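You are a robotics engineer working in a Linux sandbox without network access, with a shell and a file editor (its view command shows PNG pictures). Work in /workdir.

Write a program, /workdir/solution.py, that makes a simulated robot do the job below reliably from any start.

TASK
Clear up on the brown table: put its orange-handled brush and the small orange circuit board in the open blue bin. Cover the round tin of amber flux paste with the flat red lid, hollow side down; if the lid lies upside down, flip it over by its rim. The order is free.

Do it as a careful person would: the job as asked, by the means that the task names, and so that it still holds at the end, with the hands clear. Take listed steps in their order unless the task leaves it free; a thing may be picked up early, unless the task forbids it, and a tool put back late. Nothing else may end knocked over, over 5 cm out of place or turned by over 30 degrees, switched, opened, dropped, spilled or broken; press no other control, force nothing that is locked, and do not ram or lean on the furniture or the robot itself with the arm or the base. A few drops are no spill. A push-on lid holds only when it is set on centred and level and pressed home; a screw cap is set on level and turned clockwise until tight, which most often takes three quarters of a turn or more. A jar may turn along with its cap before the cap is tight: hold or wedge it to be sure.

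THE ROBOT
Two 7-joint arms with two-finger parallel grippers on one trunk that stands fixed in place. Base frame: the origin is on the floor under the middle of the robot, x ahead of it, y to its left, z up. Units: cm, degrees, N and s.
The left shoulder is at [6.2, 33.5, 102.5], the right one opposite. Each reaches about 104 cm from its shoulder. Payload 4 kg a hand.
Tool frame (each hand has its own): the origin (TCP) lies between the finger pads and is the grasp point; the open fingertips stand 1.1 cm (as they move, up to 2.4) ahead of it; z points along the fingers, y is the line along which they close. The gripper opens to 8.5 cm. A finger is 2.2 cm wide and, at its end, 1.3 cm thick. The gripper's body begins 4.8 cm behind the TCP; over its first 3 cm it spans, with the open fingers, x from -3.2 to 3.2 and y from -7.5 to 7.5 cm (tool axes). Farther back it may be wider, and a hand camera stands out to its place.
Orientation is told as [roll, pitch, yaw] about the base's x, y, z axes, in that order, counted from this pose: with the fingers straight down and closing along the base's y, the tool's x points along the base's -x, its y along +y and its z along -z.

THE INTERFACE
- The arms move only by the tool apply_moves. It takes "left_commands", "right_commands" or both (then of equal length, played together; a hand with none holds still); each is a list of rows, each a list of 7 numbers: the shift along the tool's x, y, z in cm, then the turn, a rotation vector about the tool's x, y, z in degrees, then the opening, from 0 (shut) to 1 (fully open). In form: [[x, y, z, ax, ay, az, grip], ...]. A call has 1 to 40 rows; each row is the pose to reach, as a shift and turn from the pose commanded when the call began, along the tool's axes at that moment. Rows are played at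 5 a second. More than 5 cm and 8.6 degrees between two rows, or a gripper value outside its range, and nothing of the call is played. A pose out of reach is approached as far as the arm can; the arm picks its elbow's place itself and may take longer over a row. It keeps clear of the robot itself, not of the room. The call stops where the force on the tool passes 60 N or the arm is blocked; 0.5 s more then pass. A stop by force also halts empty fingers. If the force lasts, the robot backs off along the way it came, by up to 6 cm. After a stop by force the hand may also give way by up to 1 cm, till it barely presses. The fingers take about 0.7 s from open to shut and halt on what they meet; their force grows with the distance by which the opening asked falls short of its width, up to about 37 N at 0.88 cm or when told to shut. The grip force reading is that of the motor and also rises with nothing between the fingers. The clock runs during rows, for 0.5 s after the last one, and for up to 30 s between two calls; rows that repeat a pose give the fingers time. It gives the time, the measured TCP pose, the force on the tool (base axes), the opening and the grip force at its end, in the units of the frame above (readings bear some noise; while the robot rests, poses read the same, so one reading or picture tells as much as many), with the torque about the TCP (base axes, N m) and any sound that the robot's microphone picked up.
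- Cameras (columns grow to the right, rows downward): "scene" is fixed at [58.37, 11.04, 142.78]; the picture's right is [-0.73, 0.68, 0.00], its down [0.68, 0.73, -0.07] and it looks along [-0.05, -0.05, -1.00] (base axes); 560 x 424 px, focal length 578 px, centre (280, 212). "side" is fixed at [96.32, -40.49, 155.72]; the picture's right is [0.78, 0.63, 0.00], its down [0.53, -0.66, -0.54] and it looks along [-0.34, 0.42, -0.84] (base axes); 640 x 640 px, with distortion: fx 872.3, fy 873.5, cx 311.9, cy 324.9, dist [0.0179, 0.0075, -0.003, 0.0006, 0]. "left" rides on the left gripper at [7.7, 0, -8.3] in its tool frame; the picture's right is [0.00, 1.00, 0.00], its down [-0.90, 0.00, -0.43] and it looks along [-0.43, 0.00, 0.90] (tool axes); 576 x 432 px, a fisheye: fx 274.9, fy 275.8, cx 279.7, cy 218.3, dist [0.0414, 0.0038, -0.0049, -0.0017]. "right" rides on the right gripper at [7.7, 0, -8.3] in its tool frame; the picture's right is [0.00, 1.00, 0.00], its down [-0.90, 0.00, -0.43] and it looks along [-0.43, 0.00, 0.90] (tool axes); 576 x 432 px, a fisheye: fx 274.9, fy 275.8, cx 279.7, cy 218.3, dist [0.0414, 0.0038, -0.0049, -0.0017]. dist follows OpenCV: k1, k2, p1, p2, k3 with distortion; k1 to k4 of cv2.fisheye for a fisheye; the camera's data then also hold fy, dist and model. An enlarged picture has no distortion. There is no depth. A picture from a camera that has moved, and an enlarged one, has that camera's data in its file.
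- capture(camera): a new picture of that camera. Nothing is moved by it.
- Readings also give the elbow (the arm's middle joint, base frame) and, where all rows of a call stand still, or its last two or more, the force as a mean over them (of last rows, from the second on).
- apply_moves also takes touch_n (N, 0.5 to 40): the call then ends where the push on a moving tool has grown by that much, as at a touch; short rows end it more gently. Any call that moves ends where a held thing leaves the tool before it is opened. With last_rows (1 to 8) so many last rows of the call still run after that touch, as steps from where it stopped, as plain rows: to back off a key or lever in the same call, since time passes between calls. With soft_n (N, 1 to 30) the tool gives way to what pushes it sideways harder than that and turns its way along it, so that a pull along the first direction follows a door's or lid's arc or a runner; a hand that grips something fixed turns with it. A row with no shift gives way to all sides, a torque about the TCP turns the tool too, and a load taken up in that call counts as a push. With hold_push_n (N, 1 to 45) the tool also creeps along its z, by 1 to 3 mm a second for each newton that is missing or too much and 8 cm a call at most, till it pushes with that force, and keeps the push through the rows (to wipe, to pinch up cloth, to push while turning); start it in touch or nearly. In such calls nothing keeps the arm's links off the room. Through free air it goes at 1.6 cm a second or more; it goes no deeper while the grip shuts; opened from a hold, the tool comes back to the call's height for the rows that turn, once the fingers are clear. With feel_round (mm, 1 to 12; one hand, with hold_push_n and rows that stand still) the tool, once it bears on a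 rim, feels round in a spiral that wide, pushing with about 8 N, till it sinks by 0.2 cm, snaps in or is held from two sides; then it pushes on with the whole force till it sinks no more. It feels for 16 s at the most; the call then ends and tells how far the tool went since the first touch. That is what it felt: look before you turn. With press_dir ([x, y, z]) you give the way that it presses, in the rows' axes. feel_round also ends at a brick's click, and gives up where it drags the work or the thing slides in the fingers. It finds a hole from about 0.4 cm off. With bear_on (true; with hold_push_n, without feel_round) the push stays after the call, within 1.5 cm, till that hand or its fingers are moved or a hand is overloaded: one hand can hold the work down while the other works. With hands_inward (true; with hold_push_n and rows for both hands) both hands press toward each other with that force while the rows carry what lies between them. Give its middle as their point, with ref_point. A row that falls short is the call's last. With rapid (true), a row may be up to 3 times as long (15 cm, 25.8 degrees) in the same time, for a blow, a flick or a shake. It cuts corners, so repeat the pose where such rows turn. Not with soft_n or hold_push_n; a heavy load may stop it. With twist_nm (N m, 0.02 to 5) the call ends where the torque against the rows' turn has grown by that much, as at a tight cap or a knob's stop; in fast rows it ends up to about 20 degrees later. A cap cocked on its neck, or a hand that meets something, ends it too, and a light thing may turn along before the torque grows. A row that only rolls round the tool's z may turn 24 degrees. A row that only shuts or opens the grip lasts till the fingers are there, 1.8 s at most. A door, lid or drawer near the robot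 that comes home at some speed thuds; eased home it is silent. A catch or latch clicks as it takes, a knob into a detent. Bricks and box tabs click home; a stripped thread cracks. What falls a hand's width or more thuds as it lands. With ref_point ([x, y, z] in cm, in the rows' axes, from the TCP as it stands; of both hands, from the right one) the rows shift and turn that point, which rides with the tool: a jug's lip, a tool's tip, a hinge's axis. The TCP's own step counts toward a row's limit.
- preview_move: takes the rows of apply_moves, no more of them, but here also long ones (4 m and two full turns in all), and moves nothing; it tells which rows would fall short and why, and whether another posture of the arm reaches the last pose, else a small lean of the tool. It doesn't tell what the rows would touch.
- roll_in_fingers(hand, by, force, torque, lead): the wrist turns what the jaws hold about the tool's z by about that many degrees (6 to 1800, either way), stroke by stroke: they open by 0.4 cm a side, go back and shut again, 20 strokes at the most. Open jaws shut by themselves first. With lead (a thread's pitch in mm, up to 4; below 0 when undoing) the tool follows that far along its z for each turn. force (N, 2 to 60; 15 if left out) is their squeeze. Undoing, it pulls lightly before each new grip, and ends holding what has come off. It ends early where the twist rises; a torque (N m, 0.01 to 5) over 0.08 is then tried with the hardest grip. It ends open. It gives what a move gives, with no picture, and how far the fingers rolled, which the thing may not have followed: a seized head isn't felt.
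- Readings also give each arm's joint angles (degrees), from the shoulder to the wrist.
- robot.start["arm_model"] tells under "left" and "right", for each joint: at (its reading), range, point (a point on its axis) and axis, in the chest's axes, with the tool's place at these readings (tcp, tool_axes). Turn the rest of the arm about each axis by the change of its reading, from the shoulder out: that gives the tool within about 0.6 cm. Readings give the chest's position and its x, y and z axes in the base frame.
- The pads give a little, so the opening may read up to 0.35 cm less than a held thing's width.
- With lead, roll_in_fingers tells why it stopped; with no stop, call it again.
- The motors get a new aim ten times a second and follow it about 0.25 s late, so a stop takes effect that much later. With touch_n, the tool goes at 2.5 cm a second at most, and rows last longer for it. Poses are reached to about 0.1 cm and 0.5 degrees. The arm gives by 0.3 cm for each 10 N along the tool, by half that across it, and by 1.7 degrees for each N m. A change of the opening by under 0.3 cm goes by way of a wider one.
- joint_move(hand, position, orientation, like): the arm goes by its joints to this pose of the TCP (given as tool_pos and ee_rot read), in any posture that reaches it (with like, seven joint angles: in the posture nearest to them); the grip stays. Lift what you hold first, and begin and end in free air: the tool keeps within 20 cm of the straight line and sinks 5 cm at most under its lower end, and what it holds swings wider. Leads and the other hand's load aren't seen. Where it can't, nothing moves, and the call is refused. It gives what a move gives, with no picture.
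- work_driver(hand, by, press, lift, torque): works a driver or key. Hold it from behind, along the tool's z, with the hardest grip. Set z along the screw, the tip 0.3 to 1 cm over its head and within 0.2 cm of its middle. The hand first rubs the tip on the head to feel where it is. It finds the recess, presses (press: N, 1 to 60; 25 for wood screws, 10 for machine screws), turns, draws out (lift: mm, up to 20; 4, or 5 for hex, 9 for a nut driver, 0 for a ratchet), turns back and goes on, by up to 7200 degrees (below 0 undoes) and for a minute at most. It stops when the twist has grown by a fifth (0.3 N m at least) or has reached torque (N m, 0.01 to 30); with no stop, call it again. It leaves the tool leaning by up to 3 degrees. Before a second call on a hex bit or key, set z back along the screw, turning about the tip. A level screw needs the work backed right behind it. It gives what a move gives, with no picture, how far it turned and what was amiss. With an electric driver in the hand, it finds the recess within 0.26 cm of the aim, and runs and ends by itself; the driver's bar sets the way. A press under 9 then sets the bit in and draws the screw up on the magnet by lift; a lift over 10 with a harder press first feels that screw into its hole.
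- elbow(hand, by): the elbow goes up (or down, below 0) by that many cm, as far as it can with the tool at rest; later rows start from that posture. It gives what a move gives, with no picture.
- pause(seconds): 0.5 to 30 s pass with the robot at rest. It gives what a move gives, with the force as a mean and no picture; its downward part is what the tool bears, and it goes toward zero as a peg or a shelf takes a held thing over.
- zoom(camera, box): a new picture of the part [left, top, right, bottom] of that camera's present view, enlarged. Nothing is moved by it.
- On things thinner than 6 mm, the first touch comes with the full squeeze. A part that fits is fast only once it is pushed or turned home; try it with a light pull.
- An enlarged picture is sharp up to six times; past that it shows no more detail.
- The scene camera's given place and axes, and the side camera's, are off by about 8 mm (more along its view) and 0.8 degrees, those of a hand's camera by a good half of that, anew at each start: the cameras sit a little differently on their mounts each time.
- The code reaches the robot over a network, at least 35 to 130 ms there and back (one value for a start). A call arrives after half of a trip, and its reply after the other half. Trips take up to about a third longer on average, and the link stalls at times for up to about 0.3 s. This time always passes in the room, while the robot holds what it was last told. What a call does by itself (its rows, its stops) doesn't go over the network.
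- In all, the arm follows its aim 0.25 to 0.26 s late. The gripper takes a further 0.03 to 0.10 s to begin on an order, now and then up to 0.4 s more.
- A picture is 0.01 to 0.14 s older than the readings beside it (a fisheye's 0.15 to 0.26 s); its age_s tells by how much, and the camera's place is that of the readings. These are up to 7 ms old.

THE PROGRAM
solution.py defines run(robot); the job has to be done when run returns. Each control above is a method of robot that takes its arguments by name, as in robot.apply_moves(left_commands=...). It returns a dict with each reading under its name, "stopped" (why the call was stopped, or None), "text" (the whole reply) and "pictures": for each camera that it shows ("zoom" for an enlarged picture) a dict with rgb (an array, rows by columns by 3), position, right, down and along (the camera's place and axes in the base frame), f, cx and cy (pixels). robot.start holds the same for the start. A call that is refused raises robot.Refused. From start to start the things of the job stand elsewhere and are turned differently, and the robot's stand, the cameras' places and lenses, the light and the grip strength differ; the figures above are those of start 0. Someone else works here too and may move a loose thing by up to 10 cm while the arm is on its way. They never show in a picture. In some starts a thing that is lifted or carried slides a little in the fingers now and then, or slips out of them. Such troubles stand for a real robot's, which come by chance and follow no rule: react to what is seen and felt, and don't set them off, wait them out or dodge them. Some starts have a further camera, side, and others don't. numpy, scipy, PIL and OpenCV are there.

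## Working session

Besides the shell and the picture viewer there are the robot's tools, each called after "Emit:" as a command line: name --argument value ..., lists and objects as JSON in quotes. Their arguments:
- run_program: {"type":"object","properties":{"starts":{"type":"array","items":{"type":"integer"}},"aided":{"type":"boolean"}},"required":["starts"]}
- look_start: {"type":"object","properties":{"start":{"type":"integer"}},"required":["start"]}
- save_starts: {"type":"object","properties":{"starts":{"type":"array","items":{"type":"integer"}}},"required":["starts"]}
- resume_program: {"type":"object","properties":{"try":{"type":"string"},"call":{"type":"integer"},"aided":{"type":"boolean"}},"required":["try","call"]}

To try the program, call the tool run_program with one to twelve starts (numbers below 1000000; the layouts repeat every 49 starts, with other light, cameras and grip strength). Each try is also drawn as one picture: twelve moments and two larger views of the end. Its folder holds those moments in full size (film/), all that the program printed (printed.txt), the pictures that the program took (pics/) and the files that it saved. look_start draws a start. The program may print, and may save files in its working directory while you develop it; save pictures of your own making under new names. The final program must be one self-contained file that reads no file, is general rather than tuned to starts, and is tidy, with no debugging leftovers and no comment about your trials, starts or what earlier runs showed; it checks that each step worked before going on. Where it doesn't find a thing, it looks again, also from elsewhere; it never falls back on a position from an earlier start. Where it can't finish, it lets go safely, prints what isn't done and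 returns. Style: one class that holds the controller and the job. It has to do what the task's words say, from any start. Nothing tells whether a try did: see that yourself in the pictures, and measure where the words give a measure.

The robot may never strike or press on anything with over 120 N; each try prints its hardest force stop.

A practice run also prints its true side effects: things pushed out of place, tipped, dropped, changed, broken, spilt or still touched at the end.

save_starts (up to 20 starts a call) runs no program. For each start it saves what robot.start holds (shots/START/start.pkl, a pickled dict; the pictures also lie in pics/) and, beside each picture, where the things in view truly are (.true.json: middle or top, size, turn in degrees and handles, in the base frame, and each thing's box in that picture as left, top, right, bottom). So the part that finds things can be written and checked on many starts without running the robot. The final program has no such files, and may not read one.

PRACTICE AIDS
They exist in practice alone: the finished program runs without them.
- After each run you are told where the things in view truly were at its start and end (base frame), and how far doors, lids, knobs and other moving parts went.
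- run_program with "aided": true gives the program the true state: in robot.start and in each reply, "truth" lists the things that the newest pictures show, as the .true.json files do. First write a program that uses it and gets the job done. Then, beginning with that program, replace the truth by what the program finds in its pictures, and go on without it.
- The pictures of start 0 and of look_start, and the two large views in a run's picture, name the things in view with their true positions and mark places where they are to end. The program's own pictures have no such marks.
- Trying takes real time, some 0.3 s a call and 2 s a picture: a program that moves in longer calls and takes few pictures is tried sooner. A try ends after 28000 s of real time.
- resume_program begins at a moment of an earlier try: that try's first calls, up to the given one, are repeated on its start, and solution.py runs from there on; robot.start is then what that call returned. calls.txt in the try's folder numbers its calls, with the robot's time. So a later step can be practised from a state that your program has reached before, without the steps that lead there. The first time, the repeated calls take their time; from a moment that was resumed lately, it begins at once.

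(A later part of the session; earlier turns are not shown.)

View /workdir/v1.png

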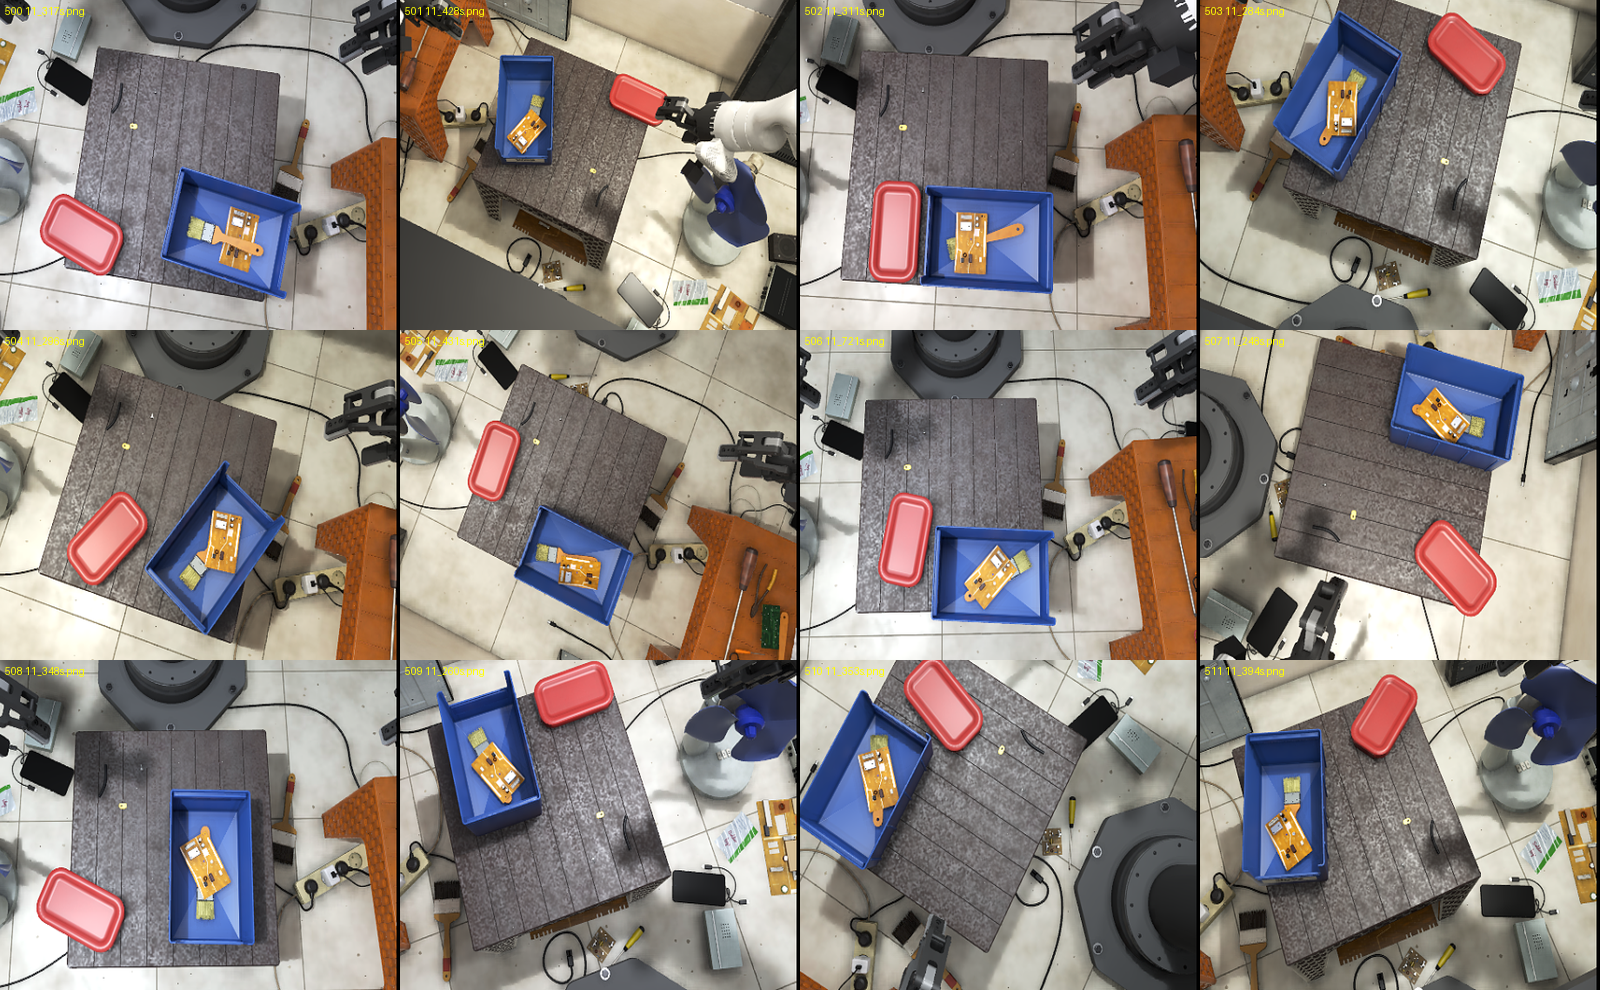

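Emit:
run_program --starts '[512,513,514,515,516,517,518,519,520,521,522,523]'

```text
start 512: the program ran to its end; ended at 281 s after 156 calls; force stops 0; side effects: none; picture: runs/063_start512/film.png
truly, at the start (base frame, cm): flat brush middle [49.1, 2.7, 38.5], turned 16.0 degrees; parts bin middle [62.3, 20.0, 44.2], turned 69.0 degrees; audio board middle [62.1, -2.2, 38.7], turned -180.0 degrees; lid middle [59.4, 17.7, 46.6], turned -81.0 degrees; tin of flux paste middle [72.9, -6.3, 38.8], turned 102.0 degrees; piece of sleeving middle [44.7, -5.4, 38.3]; screw middle [42.2, 2.6, 38.3], turned -170.0 degrees; brass lug middle [49.5, -1.2, 38.1], turned -89.0 degrees
truly, at the end (base frame, cm): flat brush middle [62.1, 20.0, 38.9], turned -21.0 degrees; parts bin middle [62.3, 20.0, 44.2], turned 69.0 degrees; audio board middle [65.2, 21.4, 40.0], turned 91.0 degrees; lid middle [72.6, -6.5, 39.6], turned -121.0 degrees; tin of flux paste middle [72.9, -6.3, 38.8], turned 102.0 degrees; fan rotor middle [56.3, -38.0, 39.4], turned to -0.0 degrees (shut 0.0, open 360.0); piece of sleeving middle [44.7, -5.4, 38.3]; brass lug middle [49.5, -1.2, 38.1], turned -89.0 degrees
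truly, parts that move: fan rotor turns from 0 (shut) to 360 (open) degrees: -0 at the start, -0 to -0 on the way, -0 at the end; fan head turns from 0 (shut) to 25 (open) degrees: -0 at the start, -0 to -0 on the way, -0 at the end
Trying again: the board has left the fingers
Trying again: the board has left the fingers
The job is done.

start 513: the program ran to its end; ended at 254 s after 147 calls; force stops 0; side effects: none; picture: runs/063_start513/film.png
truly, at the start (base frame, cm): flat brush middle [49.1, -7.3, 38.5], turned 16.0 degrees; parts bin middle [63.4, 11.4, 44.2], turned -82.0 degrees; audio board middle [53.7, -17.1, 38.7], turned 97.0 degrees; lid middle [59.9, 8.6, 46.1], turned -82.0 degrees; tin of flux paste middle [67.8, -6.4, 38.8], turned -83.0 degrees; piece of sleeving middle [44.7, -15.4, 38.3]; brass lug middle [49.5, -11.2, 38.1], turned -89.0 degrees; screw middle [42.2, -7.4, 38.3], turned -170.0 degrees
truly, at the end (base frame, cm): flat brush middle [63.2, 11.3, 38.9], turned 8.0 degrees; parts bin middle [63.4, 11.4, 44.2], turned -82.0 degrees; audio board middle [60.5, 11.0, 40.1], turned 127.0 degrees; lid middle [67.9, -6.5, 39.8], turned -120.0 degrees; tin of flux paste middle [67.8, -6.4, 38.8], turned -83.0 degrees; piece of sleeving middle [44.7, -15.4, 38.3]; brass lug middle [49.5, -11.2, 38.1], turned -89.0 degrees; screw middle [42.2, -7.4, 38.3], turned -170.0 degrees
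truly, parts that move: fan rotor turns from 0 (shut) to 360 (open) degrees: -0 at the start, -0 to -0 on the way, -0 at the end; fan head turns from 0 (shut) to 25 (open) degrees: -0 at the start, -0 to -0 on the way, -0 at the end; small pliers handle turns from 0 (shut) to 30 (open) degrees: 0 at the start, 0 to 0 on the way, 0 at the end
The job is done.

start 514: the program ran to its end; ended at 439 s after 250 calls; force stops 0; side effects: none; picture: runs/063_start514/film.png
truly, at the start (base frame, cm): flat brush middle [49.1, -2.3, 38.5], turned 16.0 degrees; parts bin middle [55.4, 18.9, 44.2], turned 93.0 degrees; audio board middle [56.5, -12.8, 38.7], turned -85.0 degrees; lid middle [60.2, 19.7, 44.9], turned 93.0 degrees; tin of flux paste middle [67.8, -1.5, 38.8], turned -69.0 degrees; piece of sleeving middle [44.7, -10.4, 38.3]; brass lug middle [49.5, -6.2, 38.1], turned -89.0 degrees
truly, at the end (base frame, cm): flat brush middle [55.1, 19.0, 38.9], turned 4.0 degrees; parts bin middle [55.4, 19.1, 44.2], turned 94.0 degrees; audio board middle [54.0, 18.4, 40.1], turned -127.0 degrees; lid middle [68.0, -1.5, 39.8], turned 133.0 degrees; tin of flux paste middle [67.8, -1.5, 38.8], turned -69.0 degrees; piece of sleeving middle [44.7, -10.3, 38.3]; brass lug middle [49.5, -6.2, 38.1], turned -89.0 degrees; fan rotor middle [56.3, -43.0, 39.4], turned to -0.0 degrees (shut 0.0, open 360.0)
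truly, parts that move: fan rotor turns from 0 (shut) to 360 (open) degrees: -0 at the start, -0 to -0 on the way, -0 at the end; small pliers handle turns from 0 (shut) to 30 (open) degrees: 0 at the start, 0 to 0 on the way, 0 at the end; fan head turns from 0 (shut) to 25 (open) degrees: -0 at the start, -0 to -0 on the way, -0 at the end
Trying again: the lid has left the fingers
Trying again: the brush has left the fingers
Trying again: the board has left the fingers
Trying again: the board has left the fingers
Trying again: the board has left the fingers
The job is done.

start 515: the program ran to its end; ended at 314 s after 170 calls; force stops 0; side effects: none; picture: runs/063_start515/film.png
truly, at the start (base frame, cm): flat brush middle [54.1, 2.7, 38.5], turned 16.0 degrees; parts bin middle [73.5, 17.5, 44.2], turned 0.0 degrees; audio board middle [47.4, 17.0, 38.7], turned 70.0 degrees; lid middle [55.5, 19.0, 39.9], turned -101.0 degrees; tin of flux paste middle [60.3, 12.4, 38.8], turned -90.0 degrees; piece of sleeving middle [49.7, -5.4, 38.3]; brass lug middle [54.5, -1.2, 38.1], turned -89.0 degrees; fan rotor middle [61.3, -38.0, 39.4], turned to -0.0 degrees (shut 0.0, open 360.0)
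truly, at the end (base frame, cm): flat brush middle [73.3, 17.5, 38.9], turned -61.0 degrees; parts bin middle [73.5, 17.5, 44.2], turned 0.0 degrees; audio board middle [73.5, 14.5, 40.2], turned 44.0 degrees; lid middle [60.6, 12.3, 39.8], turned 90.0 degrees; tin of flux paste middle [60.3, 12.4, 38.8], turned -90.0 degrees; piece of sleeving middle [49.7, -5.4, 38.3]; fan rotor middle [61.3, -38.0, 39.4], turned to -0.0 degrees (shut 0.0, open 360.0); brass lug middle [54.5, -1.2, 38.1], turned -89.0 degrees
truly, parts that move: fan rotor turns from 0 (shut) to 360 (open) degrees: -0 at the start, -0 to -0 on the way, -0 at the end; fan head turns from 0 (shut) to 25 (open) degrees: -0 at the start, -0 to -0 on the way, -0 at the end
The job is done.

start 516: the program ran to its end; ended at 269 s after 154 calls; force stops 0; side effects: none; picture: runs/063_start516/film.png
truly, at the start (base frame, cm): flat brush middle [49.1, -2.3, 38.5], turned 16.0 degrees; parts bin middle [66.4, 14.7, 44.2], turned 88.0 degrees; audio board middle [55.1, -7.5, 38.7], turned -89.0 degrees; lid middle [59.3, 12.5, 51.3], turned -90.0 degrees; tin of flux paste middle [69.6, -11.3, 38.8], turned -71.0 degrees; piece of sleeving middle [44.7, -10.4, 38.3]; brass lug middle [49.5, -6.2, 38.1], turned -89.0 degrees; screw middle [42.2, -2.4, 38.3], turned -170.0 degrees; fan rotor middle [56.3, -43.0, 39.4], turned to -0.0 degrees (shut 0.0, open 360.0)
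truly, at the end (base frame, cm): flat brush middle [66.3, 15.6, 38.9], turned 14.0 degrees; parts bin middle [66.4, 14.7, 44.2], turned 88.0 degrees; audio board middle [64.9, 14.6, 40.1], turned -62.0 degrees; lid middle [69.7, -11.3, 39.6], turned -120.0 degrees; tin of flux paste middle [69.6, -11.3, 38.8], turned -71.0 degrees; piece of sleeving middle [44.7, -10.4, 38.3]; brass lug middle [49.5, -6.2, 38.1], turned -90.0 degrees; fan rotor middle [56.3, -43.0, 39.4], turned to -0.0 degrees (shut 0.0, open 360.0); screw middle [42.2, -2.4, 38.3], turned -170.0 degrees
truly, parts that move: fan rotor turns from 0 (shut) to 360 (open) degrees: -0 at the start, -0 to -0 on the way, -0 at the end; fan head turns from 0 (shut) to 25 (open) degrees: -0 at the start, -0 to -0 on the way, -0 at the end
The job is done.

start 517: the program ran to its end; ended at 248 s after 144 calls; force stops 0; side effects: none; picture: runs/063_start517/film.png
truly, at the start (base frame, cm): flat brush middle [49.1, -7.3, 38.5], turned 16.0 degrees; parts bin middle [64.7, 8.6, 44.2], turned 108.0 degrees; audio board middle [55.1, -12.5, 38.7], turned -89.0 degrees; lid middle [59.2, 7.5, 51.8], turned -90.0 degrees; tin of flux paste middle [67.5, -16.3, 38.8], turned 12.0 degrees; piece of sleeving middle [44.7, -15.4, 38.3]
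truly, at the end (base frame, cm): flat brush middle [64.0, 8.4, 38.9], turned 18.0 degrees; parts bin middle [64.7, 8.6, 44.2], turned 108.0 degrees; audio board middle [63.4, 8.2, 40.1], turned -41.0 degrees; lid middle [67.6, -16.5, 39.6], turned -96.0 degrees; tin of flux paste middle [67.5, -16.3, 38.8], turned 12.0 degrees; piece of sleeving middle [44.7, -15.4, 38.3]; brass lug middle [49.5, -11.2, 38.1], turned -89.0 degrees; screw middle [42.2, -7.4, 38.3], turned -170.0 degrees
truly, parts that move: fan rotor turns from 0 (shut) to 360 (open) degrees: -0 at the start, -0 to -0 on the way, -0 at the end; fan head turns from 0 (shut) to 25 (open) degrees: -0 at the start, -0 to -0 on the way, -0 at the end
The job is done.

start 518: the program ran to its end; ended at 293 s after 171 calls; force stops 0; side effects: none; picture: runs/063_start518/film.png
truly, at the start (base frame, cm): flat brush middle [49.1, 2.7, 38.5], turned 16.0 degrees; parts bin middle [64.3, 21.4, 44.2], turned 74.0 degrees; audio board middle [40.7, 14.3, 38.7], turned -153.0 degrees; lid middle [57.5, 19.2, 46.7], turned -106.0 degrees; tin of flux paste middle [62.9, -5.1, 38.8], turned -115.0 degrees; piece of sleeving middle [44.7, -5.4, 38.3]; brass lug middle [49.5, -1.2, 38.1], turned -89.0 degrees; screw middle [42.2, 2.6, 38.3], turned -170.0 degrees; fan rotor middle [56.3, -38.0, 39.4], turned to -0.0 degrees (shut 0.0, open 360.0)
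truly, at the end (base frame, cm): flat brush middle [63.9, 21.3, 38.9], turned -15.0 degrees; parts bin middle [64.2, 21.2, 44.2], turned 74.0 degrees; audio board middle [64.2, 21.1, 40.1], turned -135.0 degrees; lid middle [62.5, -5.2, 39.8], turned -161.0 degrees; tin of flux paste middle [62.9, -5.1, 38.8], turned -115.0 degrees; fan rotor middle [56.3, -38.0, 39.4], turned to -0.0 degrees (shut 0.0, open 360.0); piece of sleeving middle [44.7, -5.4, 38.3]; brass lug middle [49.5, -1.2, 38.1], turned -89.0 degrees
truly, parts that move: fan rotor turns from 0 (shut) to 360 (open) degrees: -0 at the start, -0 to -0 on the way, -0 at the end; fan head turns from 0 (shut) to 25 (open) degrees: -0 at the start, -0 to -0 on the way, -0 at the end
Trying again: the fingers shut on 0.00 cm, not on 1.59 cm
The job is done.

start 519: the program ran to its end; ended at 320 s after 168 calls; force stops 0; side effects: none; picture: runs/063_start519/film.png
truly, at the start (base frame, cm): flat brush middle [49.1, -2.3, 38.5], turned 16.0 degrees; parts bin middle [68.5, 12.5, 44.2], turned 0.0 degrees; audio board middle [51.0, 9.0, 38.7], turned -85.0 degrees; lid middle [51.6, 12.6, 39.6], turned -90.0 degrees; tin of flux paste middle [65.4, -5.6, 38.8], turned 76.0 degrees; piece of sleeving middle [44.7, -10.4, 38.3]; brass lug middle [49.5, -6.2, 38.1], turned -89.0 degrees; fan rotor middle [56.3, -43.0, 39.4], turned to -0.0 degrees (shut 0.0, open 360.0); fan head middle [63.5, -45.5, 37.3], turned to -0.0 degrees (shut 0.0, open 25.0)
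truly, at the end (base frame, cm): flat brush middle [67.7, 12.1, 38.9], turned 104.0 degrees; parts bin middle [68.5, 12.5, 44.2], turned 0.0 degrees; audio board middle [68.3, 14.1, 40.2], turned -150.0 degrees; lid middle [65.6, -5.3, 39.8], turned -179.0 degrees; tin of flux paste middle [65.4, -5.6, 38.8], turned 76.0 degrees; piece of sleeving middle [44.7, -10.4, 38.3]; brass lug middle [49.5, -6.2, 38.1], turned -89.0 degrees; fan rotor middle [56.3, -43.0, 39.4], turned to -0.0 degrees (shut 0.0, open 360.0); screw middle [42.2, -2.4, 38.3], turned -170.0 degrees
truly, parts that move: fan rotor turns from 0 (shut) to 360 (open) degrees: -0 at the start, -0 to -0 on the way, -0 at the end; fan head turns from 0 (shut) to 25 (open) degrees: -0 at the start, -0 to -0 on the way, -0 at the end
The job is done.

start 520: the program ran to its end; ended at 289 s after 164 calls; force stops 0; side effects: none; picture: runs/063_start520/film.png
truly, at the start (base frame, cm): flat brush middle [49.1, 2.7, 38.5], turned 16.0 degrees; parts bin middle [68.9, 13.8, 44.2], turned 5.0 degrees; audio board middle [50.9, 18.6, 38.7], turned 12.0 degrees; lid middle [52.6, 21.1, 39.6], turned -85.0 degrees; tin of flux paste middle [65.6, -5.1, 38.8], turned -67.0 degrees; piece of sleeving middle [44.7, -5.4, 38.3]; brass lug middle [49.5, -1.2, 38.1], turned -89.0 degrees; long screwdriver middle [63.7, 62.0, 35.9], turned 6.0 degrees; screw middle [42.2, 2.6, 38.3], turned -170.0 degrees; fan rotor middle [56.3, -38.0, 39.4], turned to -0.0 degrees (shut 0.0, open 360.0); small pliers handle middle [57.0, 65.9, 35.2], turned to 0.0 degrees (shut 0.0, open 30.0); small pliers middle [56.5, 67.3, 35.3], turned 177.0 degrees; tiny screwdriver middle [69.8, 68.8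, 35.2], turned 106.0 degrees; tuner board middle [62.4, 71.1, 35.6], turned -71.0 degrees; fan head middle [63.5, -40.5, 37.3], turned to -0.0 degrees (shut 0.0, open 25.0)
truly, at the end (base frame, cm): flat brush middle [67.9, 13.6, 38.9], turned -70.0 degrees; parts bin middle [68.9, 13.8, 44.2], turned 5.0 degrees; audio board middle [69.1, 12.3, 40.2], turned 36.0 degrees; lid middle [65.8, -5.0, 39.8], turned 178.0 degrees; tin of flux paste middle [65.6, -5.1, 38.8], turned -67.0 degrees; fan rotor middle [56.3, -38.0, 39.4], turned to -0.0 degrees (shut 0.0, open 360.0); piece of sleeving middle [44.7, -5.4, 38.3]; brass lug middle [49.5, -1.2, 38.1], turned -89.0 degrees
truly, parts that move: fan rotor turns from 0 (shut) to 360 (open) degrees: -0 at the start, -0 to -0 on the way, -0 at the end; small pliers handle turns from 0 (shut) to 30 (open) degrees: 0 at the start, 0 to 0 on the way, 0 at the end; fan head turns from 0 (shut) to 25 (open) degrees: -0 at the start, -0 to -0 on the way, -0 at the end
The job is done.

start 521: the program ran to its end; ended at 466 s after 253 calls; force stops 0; side effects: none; picture: runs/063_start521/film.png
truly, at the start (base frame, cm): flat brush middle [54.1, -2.3, 38.5], turned 16.0 degrees; parts bin middle [70.0, 17.9, 44.2], turned 87.0 degrees; audio board middle [60.1, -7.5, 38.7], turned -89.0 degrees; lid middle [67.7, 18.0, 39.2], turned 149.0 degrees; tin of flux paste middle [73.5, -4.1, 38.8], turned 93.0 degrees; piece of sleeving middle [49.7, -10.4, 38.3]; brass lug middle [54.5, -6.2, 38.1], turned -89.0 degrees; screw middle [47.2, -2.4, 38.3], turned -170.0 degrees; fan rotor middle [61.3, -43.0, 39.4], turned to -0.0 degrees (shut 0.0, open 360.0)
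truly, at the end (base frame, cm): flat brush middle [69.9, 17.8, 38.9], turned -18.0 degrees; parts bin middle [70.0, 17.7, 44.2], turned 86.0 degrees; audio board middle [72.7, 17.3, 40.2], turned -137.0 degrees; lid middle [73.7, -4.3, 39.8], turned 72.0 degrees; tin of flux paste middle [73.5, -4.1, 38.8], turned 93.0 degrees; piece of sleeving middle [49.7, -10.4, 38.3]; brass lug middle [54.4, -6.2, 38.1], turned -90.0 degrees; screw middle [47.2, -2.4, 38.3], turned -170.0 degrees
truly, parts that move: fan rotor turns from 0 (shut) to 360 (open) degrees: -0 at the start, -0 to -0 on the way, -0 at the end; small pliers handle turns from 0 (shut) to 30 (open) degrees: 0 at the start, 0 to 0 on the way, 0 at the end; fan head turns from 0 (shut) to 25 (open) degrees: -0 at the start, -0 to -0 on the way, -0 at the end
Trying again: the lid has left the fingers
Trying again: the lid has left the fingers
Trying again: the brush has left the fingers
The job is done.

start 522: the program ran to its end; ended at 339 s after 193 calls; force stops 0; side effects: none; picture: runs/063_start522/film.png
truly, at the start (base frame, cm): flat brush middle [49.1, -7.3, 38.5], turned 16.0 degrees; parts bin middle [61.2, 11.2, 44.2], turned 64.0 degrees; audio board middle [55.1, -12.5, 38.7], turned -89.0 degrees; lid middle [61.4, 7.0, 46.5], turned -63.0 degrees; tin of flux paste middle [71.4, -18.3, 38.8], turned -98.0 degrees; piece of sleeving middle [44.7, -15.4, 38.3]; brass lug middle [49.5, -11.2, 38.1], turned -89.0 degrees; fan rotor middle [56.3, -48.0, 39.4], turned to -0.0 degrees (shut 0.0, open 360.0)
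truly, at the end (base frame, cm): flat brush middle [62.3, 10.4, 39.5], turned -25.0 degrees; parts bin middle [61.2, 11.1, 44.2], turned 64.0 degrees; audio board middle [58.4, 12.4, 39.1], turned -71.0 degrees; lid middle [71.5, -18.3, 39.6], turned -60.0 degrees; tin of flux paste middle [71.4, -18.3, 38.8], turned -98.0 degrees; piece of sleeving middle [44.7, -15.4, 38.3]; brass lug middle [49.5, -11.2, 38.1], turned -90.0 degrees; screw middle [42.2, -7.3, 38.3], turned -170.0 degrees
truly, parts that move: fan rotor turns from 0 (shut) to 360 (open) degrees: -0 at the start, -0 to -0 on the way, -0 at the end; fan head turns from 0 (shut) to 25 (open) degrees: -0 at the start, -0 to -0 on the way, -0 at the end; small pliers handle turns from 0 (shut) to 30 (open) degrees: 0 at the start, 0 to 0 on the way, 0 at the end
The job is done.

start 523: the program ran to its end; ended at 291 s after 163 calls; force stops 0; side effects: none; picture: runs/063_start523/film.png
truly, at the start (base frame, cm): flat brush middle [49.1, -2.3, 38.5], turned 16.0 degrees; parts bin middle [68.5, 12.5, 44.2], turned 0.0 degrees; audio board middle [49.5, 15.2, 38.7], turned -133.0 degrees; lid middle [51.4, 12.3, 39.5], turned -91.0 degrees; tin of flux paste middle [69.1, -6.6, 38.8], turned -132.0 degrees; piece of sleeving middle [44.7, -10.4, 38.3]; brass lug middle [49.5, -6.2, 38.1], turned -89.0 degrees; screw middle [42.2, -2.4, 38.3], turned -170.0 degrees
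truly, at the end (base frame, cm): flat brush middle [68.5, 12.6, 38.9], turned -75.0 degrees; parts bin middle [68.5, 12.5, 44.2], turned 0.0 degrees; audio board middle [68.6, 10.9, 40.2], turned -151.0 degrees; lid middle [69.3, -6.7, 39.6], turned 169.0 degrees; tin of flux paste middle [69.1, -6.6, 38.8], turned -132.0 degrees; piece of sleeving middle [44.7, -10.4, 38.3]; brass lug middle [49.5, -6.2, 38.1], turned -89.0 degrees; fan rotor middle [56.3, -43.0, 39.4], turned to -0.0 degrees (shut 0.0, open 360.0); screw middle [42.2, -2.4, 38.3], turned -170.0 degrees
truly, parts that move: fan rotor turns from 0 (shut) to 360 (open) degrees: -0 at the start, -0 to -0 on the way, -0 at the end; fan head turns from 0 (shut) to 25 (open) degrees: -0 at the start, -0 to -0 on the way, -0 at the end
Trying again: the brush has left the fingers
The job is done.
```

Emit:
run_program --starts '[524,525,526,527,528,529,530,531,532,533,534,535]'

```text
start 524: the program ran to its end; ended at 282 s after 163 calls; force stops 0; side effects: none; picture: runs/064_start524/film.png
truly, at the start (base frame, cm): flat brush middle [49.1, -2.3, 38.5], turned 16.0 degrees; parts bin middle [66.8, 18.2, 44.2], turned 92.0 degrees; audio board middle [55.1, -7.5, 38.7], turned -89.0 degrees; lid middle [59.2, 12.3, 51.0], turned -90.0 degrees; tin of flux paste middle [64.4, 2.2, 38.8], turned -57.0 degrees; piece of sleeving middle [44.7, -10.4, 38.3]
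truly, at the end (base frame, cm): flat brush middle [66.4, 18.8, 38.9], turned 17.0 degrees; parts bin middle [66.8, 18.2, 44.2], turned 92.0 degrees; audio board middle [68.3, 17.9, 40.2], turned -58.0 degrees; lid middle [64.4, 2.4, 39.8], turned -37.0 degrees; tin of flux paste middle [64.4, 2.2, 38.8], turned -57.0 degrees; piece of sleeving middle [44.7, -10.4, 38.3]; brass lug middle [49.5, -6.2, 38.1], turned -89.0 degrees; fan rotor middle [56.3, -43.0, 39.4], turned to -0.0 degrees (shut 0.0, open 360.0); screw middle [42.2, -2.4, 38.3], turned -170.0 degrees
truly, parts that move: fan rotor turns from 0 (shut) to 360 (open) degrees: -0 at the start, -0 to -0 on the way, -0 at the end; small pliers handle turns from 0 (shut) to 30 (open) degrees: 0 at the start, 0 to 0 on the way, 0 at the end; fan head turns from 0 (shut) to 25 (open) degrees: -0 at the start, -0 to -0 on the way, -0 at the end
The job is done.

start 525: the program ran to its end; ended at 388 s after 215 calls; force stops 0; side effects: none; picture: runs/064_start525/film.png
truly, at the start (base frame, cm): flat brush middle [54.1, -2.3, 38.5], turned 16.0 degrees; parts bin middle [73.5, 12.5, 44.2], turned 0.0 degrees; audio board middle [58.3, 9.6, 38.7], turned 178.0 degrees; lid middle [56.2, 12.8, 39.4], turned -92.0 degrees; tin of flux paste middle [71.0, -7.0, 38.8], turned 68.0 degrees; piece of sleeving middle [49.7, -10.4, 38.3]; brass lug middle [54.5, -6.2, 38.1], turned -89.0 degrees
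truly, at the end (base frame, cm): flat brush middle [73.4, 12.7, 38.9], turned -59.0 degrees; parts bin middle [73.5, 12.5, 44.2], turned 0.0 degrees; audio board middle [73.4, 12.8, 40.1], turned -133.0 degrees; lid middle [71.1, -6.9, 39.8], turned 162.0 degrees; tin of flux paste middle [71.0, -7.0, 38.8], turned 68.0 degrees; piece of sleeving middle [49.7, -10.4, 38.3]; brass lug middle [54.5, -6.2, 38.1], turned -89.0 degrees; screw middle [47.2, -2.4, 38.3], turned -170.0 degrees
truly, parts that move: fan rotor turns from 0 (shut) to 360 (open) degrees: -0 at the start, -0 to -0 on the way, -0 at the end; fan head turns from 0 (shut) to 25 (open) degrees: -0 at the start, -0 to -0 on the way, -0 at the end
Trying again: the board has been moved
Trying again: the board has left the fingers
The job is done.

start 526: the program ran to its end; ended at 332 s after 194 calls; force stops 0; side effects: none; picture: runs/064_start526/film.png
truly, at the start (base frame, cm): flat brush middle [49.1, -2.3, 38.5], turned 16.0 degrees; parts bin middle [67.2, 18.5, 44.2], turned 87.0 degrees; audio board middle [57.6, -12.8, 38.7], turned 5.0 degrees; lid middle [58.3, 7.3, 46.0], turned -83.0 degrees; tin of flux paste middle [67.9, -1.4, 38.8], turned 113.0 degrees; brass lug middle [49.5, -6.2, 38.1], turned -89.0 degrees; piece of sleeving middle [44.7, -10.4, 38.3]; fan rotor middle [56.3, -43.0, 39.4], turned to -0.0 degrees (shut 0.0, open 360.0); screw middle [42.2, -2.3, 38.3], turned -170.0 degrees
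truly, at the end (base frame, cm): flat brush middle [67.0, 18.7, 38.9], turned -3.0 degrees; parts bin middle [67.2, 18.7, 44.2], turned 86.0 degrees; audio board middle [65.8, 19.0, 40.1], turned 56.0 degrees; lid middle [68.1, -1.3, 39.8], turned 138.0 degrees; tin of flux paste middle [67.9, -1.4, 38.8], turned 113.0 degrees; piece of sleeving middle [44.7, -10.4, 38.3]; brass lug middle [49.5, -6.2, 38.1], turned -89.0 degrees; fan rotor middle [56.3, -43.0, 39.4], turned to -0.0 degrees (shut 0.0, open 360.0); screw middle [42.2, -2.3, 38.3], turned -170.0 degrees
truly, parts that move: fan rotor turns from 0 (shut) to 360 (open) degrees: -0 at the start, -0 to -0 on the way, -0 at the end; fan head turns from 0 (shut) to 25 (open) degrees: -0 at the start, -0 to -0 on the way, -0 at the end; small pliers handle turns from 0 (shut) to 30 (open) degrees: 0 at the start, 0 to 0 on the way, 0 at the end
Trying again: the lid has left the fingers
Trying again: the brush has left the fingers
The job is done.

start 527: the program ran to its end; ended at 270 s after 147 calls; force stops 0; side effects: none; picture: runs/064_start527/film.png
truly, at the start (base frame, cm): flat brush middle [49.1, -2.3, 38.5], turned 16.0 degrees; parts bin middle [58.0, 16.8, 44.2], turned 69.0 degrees; audio board middle [54.8, -13.2, 38.7], turned -104.0 degrees; lid middle [59.3, 12.5, 46.7], turned -82.0 degrees; tin of flux paste middle [73.6, -9.5, 38.8], turned -75.0 degrees
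truly, at the end (base frame, cm): flat brush middle [57.9, 16.7, 38.9], turned -21.0 degrees; parts bin middle [58.0, 16.7, 44.2], turned 69.0 degrees; audio board middle [60.7, 15.6, 40.2], turned -141.0 degrees; lid middle [73.7, -9.7, 39.6], turned 156.0 degrees; tin of flux paste middle [73.6, -9.5, 38.8], turned -75.0 degrees; piece of sleeving middle [44.7, -10.4, 38.3]; brass lug middle [49.5, -6.2, 38.1], turned -89.0 degrees; fan rotor middle [56.3, -43.0, 39.4], turned to -0.0 degrees (shut 0.0, open 360.0)
truly, parts that move: fan rotor turns from 0 (shut) to 360 (open) degrees: -0 at the start, -0 to -0 on the way, -0 at the end; fan head turns from 0 (shut) to 25 (open) degrees: -0 at the start, -0 to -0 on the way, -0 at the end
The job is done.

start 528: the program ran to its end; ended at 254 s after 145 calls; force stops 0; side effects: none; picture: runs/064_start528/film.png
truly, at the start (base frame, cm): flat brush middle [54.1, -2.3, 38.5], turned 16.0 degrees; parts bin middle [58.5, 14.1, 44.2], turned -76.0 degrees; audio board middle [60.1, -7.5, 38.7], turned -89.0 degrees; lid middle [64.6, 12.7, 46.4], turned -90.0 degrees; tin of flux paste middle [77.8, 8.2, 38.8], turned 80.0 degrees; piece of sleeving middle [49.7, -10.4, 38.3]; brass lug middle [54.5, -6.2, 38.1], turned -89.0 degrees; screw middle [47.2, -2.3, 38.3], turned -170.0 degrees
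truly, at the end (base frame, cm): flat brush middle [58.5, 13.8, 38.9], turned 14.0 degrees; parts bin middle [58.5, 14.1, 44.2], turned -76.0 degrees; audio board middle [55.6, 13.0, 40.1], turned -47.0 degrees; lid middle [77.3, 7.3, 39.8], turned -114.0 degrees; tin of flux paste middle [77.8, 8.2, 38.8], turned 80.0 degrees; piece of sleeving middle [49.7, -10.4, 38.3]; brass lug middle [54.5, -6.2, 38.1], turned -89.0 degrees; screw middle [47.2, -2.3, 38.3], turned -170.0 degrees
truly, parts that move: fan rotor turns from 0 (shut) to 360 (open) degrees: -0 at the start, -0 to -0 on the way, -0 at the end; fan head turns from 0 (shut) to 25 (open) degrees: -0 at the start, -0 to -0 on the way, -0 at the end
The job is done.

start 529: the program ran to its end; ended at 1015 s after 728 calls; force stops 0; side effects: none; picture: runs/064_start529/film.png
truly, at the start (base frame, cm): flat brush middle [49.1, -2.3, 38.5], turned 16.0 degrees; parts bin middle [53.0, 14.8, 44.2], turned -68.0 degrees; audio board middle [70.1, -4.2, 38.7], turned 79.0 degrees; lid middle [59.3, 12.5, 51.3], turned -90.0 degrees; tin of flux paste middle [68.4, -13.1, 38.8], turned 1.0 degrees; piece of sleeving middle [44.7, -10.4, 38.3]
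truly, at the end (base frame, cm): flat brush middle [49.1, -2.3, 38.5], turned 16.0 degrees; parts bin middle [53.0, 14.8, 44.2], turned -68.0 degrees; audio board middle [70.1, -4.2, 38.7], turned 79.0 degrees; lid middle [53.2, -10.7, 40.2], turned 180.0 degrees; tin of flux paste middle [68.4, -13.1, 38.8], turned 1.0 degrees; piece of sleeving middle [44.3, -10.6, 38.3]; brass lug middle [49.5, -6.2, 38.1], turned -89.0 degrees; fan rotor middle [56.3, -43.0, 39.4], turned to -0.0 degrees (shut 0.0, open 360.0); screw middle [42.2, -2.4, 38.3], turned -170.0 degrees
truly, parts that move: fan rotor turns from 0 (shut) to 360 (open) degrees: -0 at the start, -0 to -0 on the way, -0 at the end; fan head turns from 0 (shut) to 25 (open) degrees: -0 at the start, -0 to -0 on the way, -0 at the end
Trying again: the fingers shut on 0.01 cm, not on 1.38 cm
Not done: the board is not seen in the bin; the brush is not seen in the bin; the tin is not covered

start 530: the program ran to its end; ended at 321 s after 175 calls; force stops 0; side effects: none; picture: runs/064_start530/film.png
truly, at the start (base frame, cm): flat brush middle [49.1, -2.3, 38.5], turned 16.0 degrees; parts bin middle [55.7, 17.3, 44.2], turned 76.0 degrees; audio board middle [55.1, -7.5, 38.7], turned -89.0 degrees; lid middle [58.0, 14.0, 46.2], turned -104.0 degrees; tin of flux paste middle [72.1, -7.9, 38.8], turned 52.0 degrees; brass lug middle [49.5, -6.2, 38.1], turned -89.0 degrees; brown table middle [55.9, 4.1, 19.0], turned -90.0 degrees
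truly, at the end (base frame, cm): flat brush middle [54.9, 18.2, 38.9], turned 1.0 degrees; parts bin middle [55.7, 17.1, 44.2], turned 76.0 degrees; audio board middle [54.1, 17.2, 40.2], turned -58.0 degrees; lid middle [72.3, -8.0, 39.6], turned 179.0 degrees; tin of flux paste middle [72.1, -7.9, 38.8], turned 52.0 degrees; piece of sleeving middle [44.7, -10.4, 38.3]; brass lug middle [49.4, -6.2, 38.1], turned -88.0 degrees; fan rotor middle [56.3, -43.0, 39.4], turned to -0.0 degrees (shut 0.0, open 360.0); screw middle [42.2, -2.3, 38.3], turned -170.0 degrees
truly, parts that move: fan rotor turns from 0 (shut) to 360 (open) degrees: -0 at the start, -0 to -0 on the way, -0 at the end; fan head turns from 0 (shut) to 25 (open) degrees: -0 at the start, -0 to -0 on the way, -0 at the end; small pliers handle turns from 0 (shut) to 30 (open) degrees: 0 at the start, 0 to 0 on the way, 0 at the end
Trying again: the lid has left the fingers
The job is done.

start 531: the program ran to its end; ended at 334 s after 189 calls; force stops 0; side effects: none; picture: runs/064_start531/film.png
truly, at the start (base frame, cm): flat brush middle [54.1, 2.7, 38.5], turned 16.0 degrees; parts bin middle [56.4, 21.7, 44.2], turned -180.0 degrees; audio board middle [60.1, -2.5, 38.7], turned -89.0 degrees; lid middle [72.8, 15.1, 38.8], turned -86.0 degrees; tin of flux paste middle [75.3, -4.9, 38.8], turned 153.0 degrees; piece of sleeving middle [49.7, -5.4, 38.3]; brass lug middle [54.5, -1.2, 38.1], turned -89.0 degrees; screw middle [47.2, 2.6, 38.3], turned -170.0 degrees
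truly, at the end (base frame, cm): flat brush middle [56.7, 24.1, 38.9], turned -76.0 degrees; parts bin middle [56.4, 21.7, 44.2], turned -180.0 degrees; audio board middle [56.2, 23.1, 40.1], turned -149.0 degrees; lid middle [75.6, -5.1, 39.8], turned 66.0 degrees; tin of flux paste middle [75.3, -4.9, 38.8], turned 153.0 degrees; piece of sleeving middle [49.7, -5.4, 38.3]; fan rotor middle [61.3, -38.0, 39.4], turned to -0.0 degrees (shut 0.0, open 360.0); brass lug middle [54.5, -1.2, 38.1], turned -89.0 degrees
truly, parts that move: fan rotor turns from 0 (shut) to 360 (open) degrees: -0 at the start, -0 to -0 on the way, -0 at the end; fan head turns from 0 (shut) to 25 (open) degrees: -0 at the start, -0 to -0 on the way, -0 at the end; small pliers handle turns from 0 (shut) to 30 (open) degrees: 0 at the start, 0 to 0 on the way, 0 at the end
Trying again: the brush has left the fingers
Trying again: the lid has left the fingers
The job is done.

start 532: the program ran to its end; ended at 242 s after 147 calls; force stops 0; side effects: none; picture: runs/064_start532/film.png
truly, at the start (base frame, cm): flat brush middle [49.1, -2.3, 38.5], turned 16.0 degrees; parts bin middle [63.4, 16.5, 44.2], turned 98.0 degrees; audio board middle [55.1, -7.5, 38.7], turned -89.0 degrees; lid middle [60.5, 13.2, 46.3], turned -82.0 degrees; tin of flux paste middle [71.8, -3.1, 38.8], turned -94.0 degrees; piece of sleeving middle [44.7, -10.4, 38.3]; brass lug middle [49.5, -6.2, 38.1], turned -89.0 degrees; fan rotor middle [56.3, -43.0, 39.4], turned to -0.0 degrees (shut 0.0, open 360.0); screw middle [42.2, -2.4, 38.3], turned -170.0 degrees; fan head middle [63.5, -45.5, 37.3], turned to -0.0 degrees (shut 0.0, open 25.0)
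truly, at the end (base frame, cm): flat brush middle [63.1, 17.2, 38.9], turned 21.0 degrees; parts bin middle [63.4, 16.4, 44.2], turned 98.0 degrees; audio board middle [65.0, 15.6, 40.0], turned -172.0 degrees; lid middle [71.4, -3.0, 39.6], turned 154.0 degrees; tin of flux paste middle [71.8, -3.1, 38.8], turned -94.0 degrees; piece of sleeving middle [44.7, -10.4, 38.3]; brass lug middle [49.5, -6.2, 38.1], turned -89.0 degrees; fan rotor middle [56.3, -43.0, 39.4], turned to -0.0 degrees (shut 0.0, open 360.0); screw middle [42.2, -2.4, 38.3], turned -170.0 degrees
truly, parts that move: fan rotor turns from 0 (shut) to 360 (open) degrees: -0 at the start, -0 to -0 on the way, -0 at the end; fan head turns from 0 (shut) to 25 (open) degrees: -0 at the start, -0 to -0 on the way, -0 at the end; small pliers handle turns from 0 (shut) to 30 (open) degrees: 0 at the start, 0 to 0 on the way, 0 at the end
The job is done.

start 533: the program ran to its end; ended at 253 s after 145 calls; force stops 0; side effects: none; picture: runs/064_start533/film.png
truly, at the start (base frame, cm): flat brush middle [49.1, -2.3, 38.5], turned 16.0 degrees; parts bin middle [48.5, 14.3, 44.2], turned -71.0 degrees; audio board middle [65.5, -2.7, 38.7], turned -84.0 degrees; lid middle [59.9, 12.1, 50.9], turned -93.0 degrees; tin of flux paste middle [69.7, 12.9, 38.8], turned 143.0 degrees; brass lug middle [49.5, -6.2, 38.1], turned -89.0 degrees; piece of sleeving middle [44.7, -10.4, 38.3]; screw middle [42.2, -2.4, 38.3], turned -170.0 degrees; brown table middle [55.9, 4.1, 19.0], turned -90.0 degrees
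truly, at the end (base frame, cm): flat brush middle [48.4, 14.4, 38.9], turned 19.0 degrees; parts bin middle [48.5, 14.3, 44.2], turned -71.0 degrees; audio board middle [45.7, 13.2, 40.1], turned -102.0 degrees; lid middle [69.9, 13.0, 39.8], turned -120.0 degrees; tin of flux paste middle [69.7, 12.9, 38.8], turned 143.0 degrees; piece of sleeving middle [44.7, -10.4, 38.3]; brass lug middle [49.5, -6.2, 38.1], turned -89.0 degrees; fan rotor middle [56.3, -43.0, 39.4], turned to -0.0 degrees (shut 0.0, open 360.0)
truly, parts that move: fan rotor turns from 0 (shut) to 360 (open) degrees: -0 at the start, -0 to -0 on the way, -0 at the end; small pliers handle turns from 0 (shut) to 30 (open) degrees: 0 at the start, 0 to 0 on the way, 0 at the end; fan head turns from 0 (shut) to 25 (open) degrees: -0 at the start, -0 to -0 on the way, -0 at the end
Trying again: the board has left the fingers
The job is done.

start 534: the program ran to its end; ended at 306 s after 168 calls; force stops 0; side effects: none; picture: runs/064_start534/film.png
truly, at the start (base frame, cm): flat brush middle [54.1, -2.3, 38.5], turned 16.0 degrees; parts bin middle [73.5, 12.5, 44.2], turned 0.0 degrees; audio board middle [59.5, -12.8, 38.7], turned 95.0 degrees; lid middle [56.1, 12.5, 38.8], turned -90.0 degrees; tin of flux paste middle [74.5, -10.4, 38.8], turned 167.0 degrees; piece of sleeving middle [49.7, -10.4, 38.3]; brass lug middle [54.5, -6.2, 38.1], turned -89.0 degrees; fan rotor middle [61.3, -43.0, 39.4], turned to -0.0 degrees (shut 0.0, open 360.0)
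truly, at the end (base frame, cm): flat brush middle [74.5, 12.2, 38.9], turned 106.0 degrees; parts bin middle [73.5, 12.5, 44.2], turned 0.0 degrees; audio board middle [73.5, 15.4, 40.2], turned 46.0 degrees; lid middle [74.8, -10.9, 39.8], turned 54.0 degrees; tin of flux paste middle [74.5, -10.4, 38.8], turned 167.0 degrees; piece of sleeving middle [49.7, -10.4, 38.3]; brass lug middle [54.5, -6.2, 38.1], turned -89.0 degrees; screw middle [47.2, -2.3, 38.3], turned -170.0 degrees
truly, parts that move: fan rotor turns from 0 (shut) to 360 (open) degrees: -0 at the start, -0 to -0 on the way, -0 at the end; fan head turns from 0 (shut) to 25 (open) degrees: -0 at the start, -0 to -0 on the way, -0 at the end
The job is done.

start 535: the program ran to its end; ended at 362 s after 205 calls; force stops 0; side effects: none; picture: runs/064_start535/film.png
truly, at the start (base frame, cm): flat brush middle [49.1, -2.3, 38.5], turned 16.0 degrees; parts bin middle [69.4, 13.0, 44.2], turned -172.0 degrees; audio board middle [55.1, -7.5, 38.7], turned -89.0 degrees; lid middle [53.8, 17.1, 39.8], turned -89.0 degrees; tin of flux paste middle [55.5, 10.6, 38.8], turned -178.0 degrees; piece of sleeving middle [44.7, -10.4, 38.3]; brass lug middle [49.5, -6.2, 38.1], turned -89.0 degrees; screw middle [42.2, -2.4, 38.3], turned -170.0 degrees; fan rotor middle [56.3, -43.0, 39.4], turned to -0.0 degrees (shut 0.0, open 360.0)
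truly, at the end (base frame, cm): flat brush middle [70.1, 14.2, 38.9], turned -68.0 degrees; parts bin middle [69.4, 13.0, 44.2], turned -172.0 degrees; audio board middle [69.3, 11.5, 40.1], turned -127.0 degrees; lid middle [55.5, 10.8, 39.8], turned 102.0 degrees; tin of flux paste middle [55.6, 10.6, 38.8], turned -178.0 degrees; piece of sleeving middle [44.7, -10.4, 38.3]; brass lug middle [49.4, -6.2, 38.1], turned -90.0 degrees; fan rotor middle [56.3, -43.0, 39.4], turned to -0.0 degrees (shut 0.0, open 360.0)
truly, parts that move: fan rotor turns from 0 (shut) to 360 (open) degrees: -0 at the start, -0 to -0 on the way, -0 at the end; fan head turns from 0 (shut) to 25 (open) degrees: -0 at the start, -0 to -0 on the way, -0 at the end; small pliers handle turns from 0 (shut) to 30 (open) degrees: 0 at the start, 0 to 0 on the way, 0 at the end
Trying again: the lid has left the fingers
The job is done.
```

View /workdir/runs/064_start529/film.png

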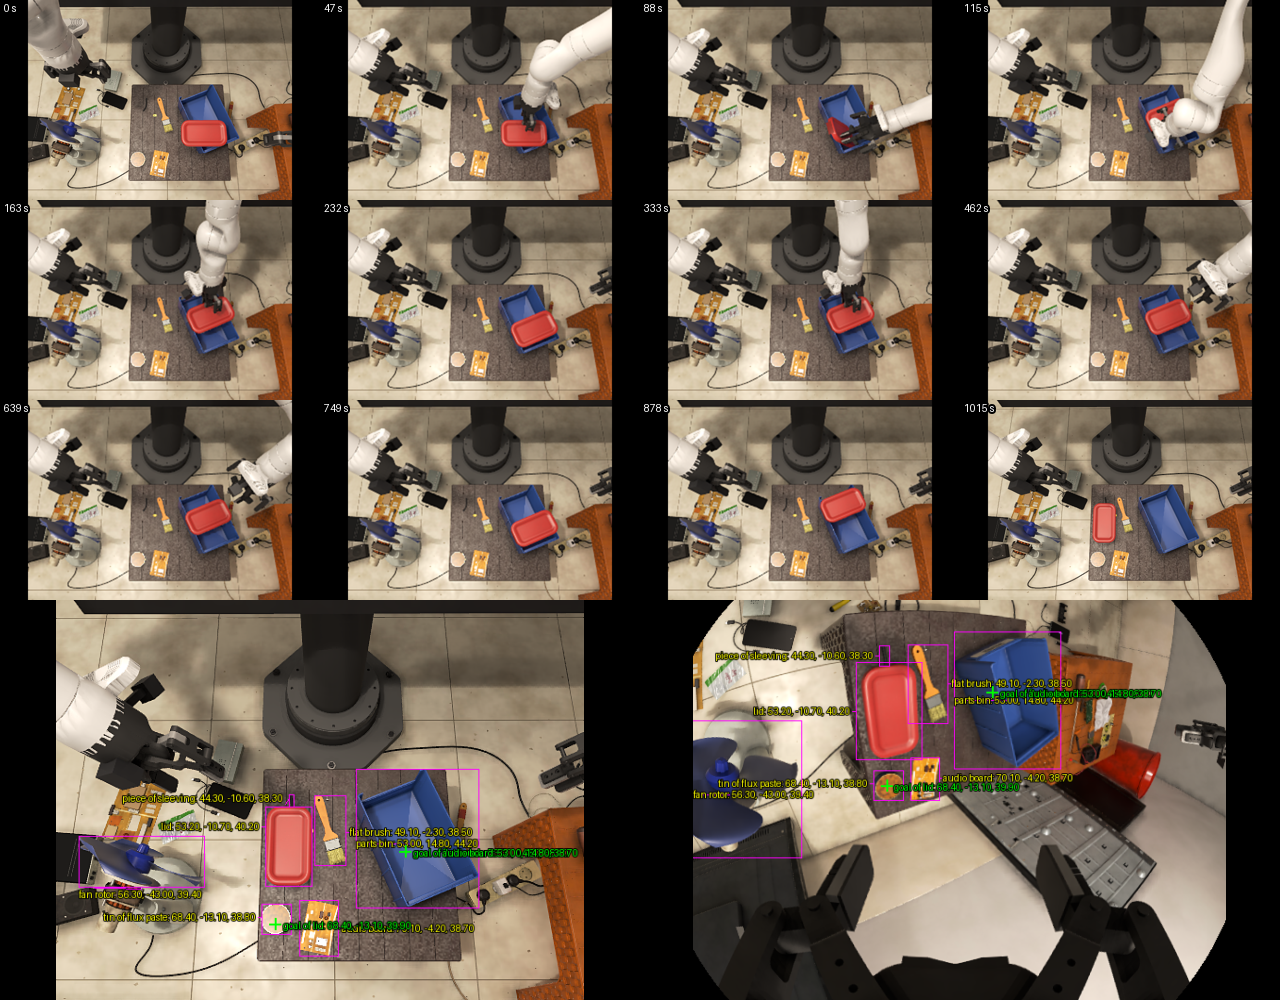

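```bash
cd /workdir; ls runs/064_start529/pics | wc -l; head -60 runs/064_start529/calls.txt | cut -c1-110 | awk '{print $1,$2,$3,$4}' | tr '\n' ';' | cut -c1-1500; ls -d runs/*_start39 runs/*start{88,137,186,235,284,333,382,431,480} 2>/dev/null; cat mkres.py
```

```text
430
1 0.6 s preview_move;2 2.5 s apply_moves;3 2.6 s preview_move;4 4.3 s apply_moves;5 5.4 s pause;6 5.4 s zoom;7 5.6 s zoom;8 5.7 s preview_move;9 8.1 s apply_moves;10 8.2 s preview_move;11 10.5 s apply_moves;12 11.5 s pause;13 11.6 s zoom;14 11.7 s zoom;15 11.8 s preview_move;16 15.4 s apply_moves;17 15.4 s preview_move;18 19.0 s apply_moves;19 20.0 s pause;20 20.1 s zoom;21 20.2 s zoom;22 31.1 s apply_moves;23 31.1 s preview_move;24 34.5 s apply_moves;25 34.5 s preview_move;26 39.1 s apply_moves;27 40.9 s apply_moves;28 41.9 s pause;29 41.9 s zoom;30 42.1 s zoom;31 47.1 s apply_moves;32 48.4 s apply_moves;33 52.1 s apply_moves;34 54.4 s apply_moves;35 55.5 s apply_moves;36 56.7 s apply_moves;37 58.4 s apply_moves;38 58.5 s preview_move;39 62.2 s apply_moves;40 63.3 s pause;41 63.3 s zoom;42 63.5 s zoom;43 63.6 s preview_move;44 67.8 s apply_moves;45 68.8 s pause;46 68.9 s zoom;47 72.7 s apply_moves;48 72.8 s preview_move;49 75.1 s apply_moves;50 76.2 s pause;51 76.2 s zoom;52 76.3 s zoom;53 82.0 s apply_moves;54 83.1 s apply_moves;55 86.4 s apply_moves;56 88.2 s apply_moves;57 89.6 s apply_moves;58 91.8 s apply_moves;59 94.6 s apply_moves;60 95.8 s pause;
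runs/022_start39
runs/041_start333
runs/055_start431
# mkres.py run k : dev build that starts from the state saved with picture set k
import sys,pickle,base64,numpy as np
run,k=sys.argv[1],int(sys.argv[2]); s=int(run.split('start')[1])
d=pickle.load(open(f'runs/{run}/v{k:02d}.pkl','rb')); st=pickle.load(open(f'shots/{s%49}/start.pkl','rb'))
lens={h:{a:(b if a!='rgb' else np.zeros(b.shape[:2]+(0,),np.uint8)) for a,b in st['pictures'][h].items()} for h in ('left','right')}
blob=base64.b64encode(pickle.dumps((d['state'],st['arm_model'],lens,{k:v for k,v in st.items() if k.startswith('chest')}))).decode()
open('solution.py','w').write(open('final.py').read()+open('dev/hook.py').read()+f'''
def run(robot):
    import base64
    state,arm,lens,chest=_pk.loads(base64.b64decode("{blob}"))
    spy=_Spy(robot); spy.start={{**chest,**robot.start,"arm_model":arm,"pictures":lens}}
    j=Dev(spy)
    for a,b in state.items(): setattr(j,a,b)
    j.calibrated=True
    if j.load: j.load.setdefault("dead_ends",[])
    if j.load: j.opening[j.load["hand"]]=j.load["grasp"]["squeeze"]
    if {len(sys.argv)>3}: j.troubles=j.load["troubles"]+3; globals()["MOST_STEPS"]=0
    j.work()
''')
print(d['n'])
```

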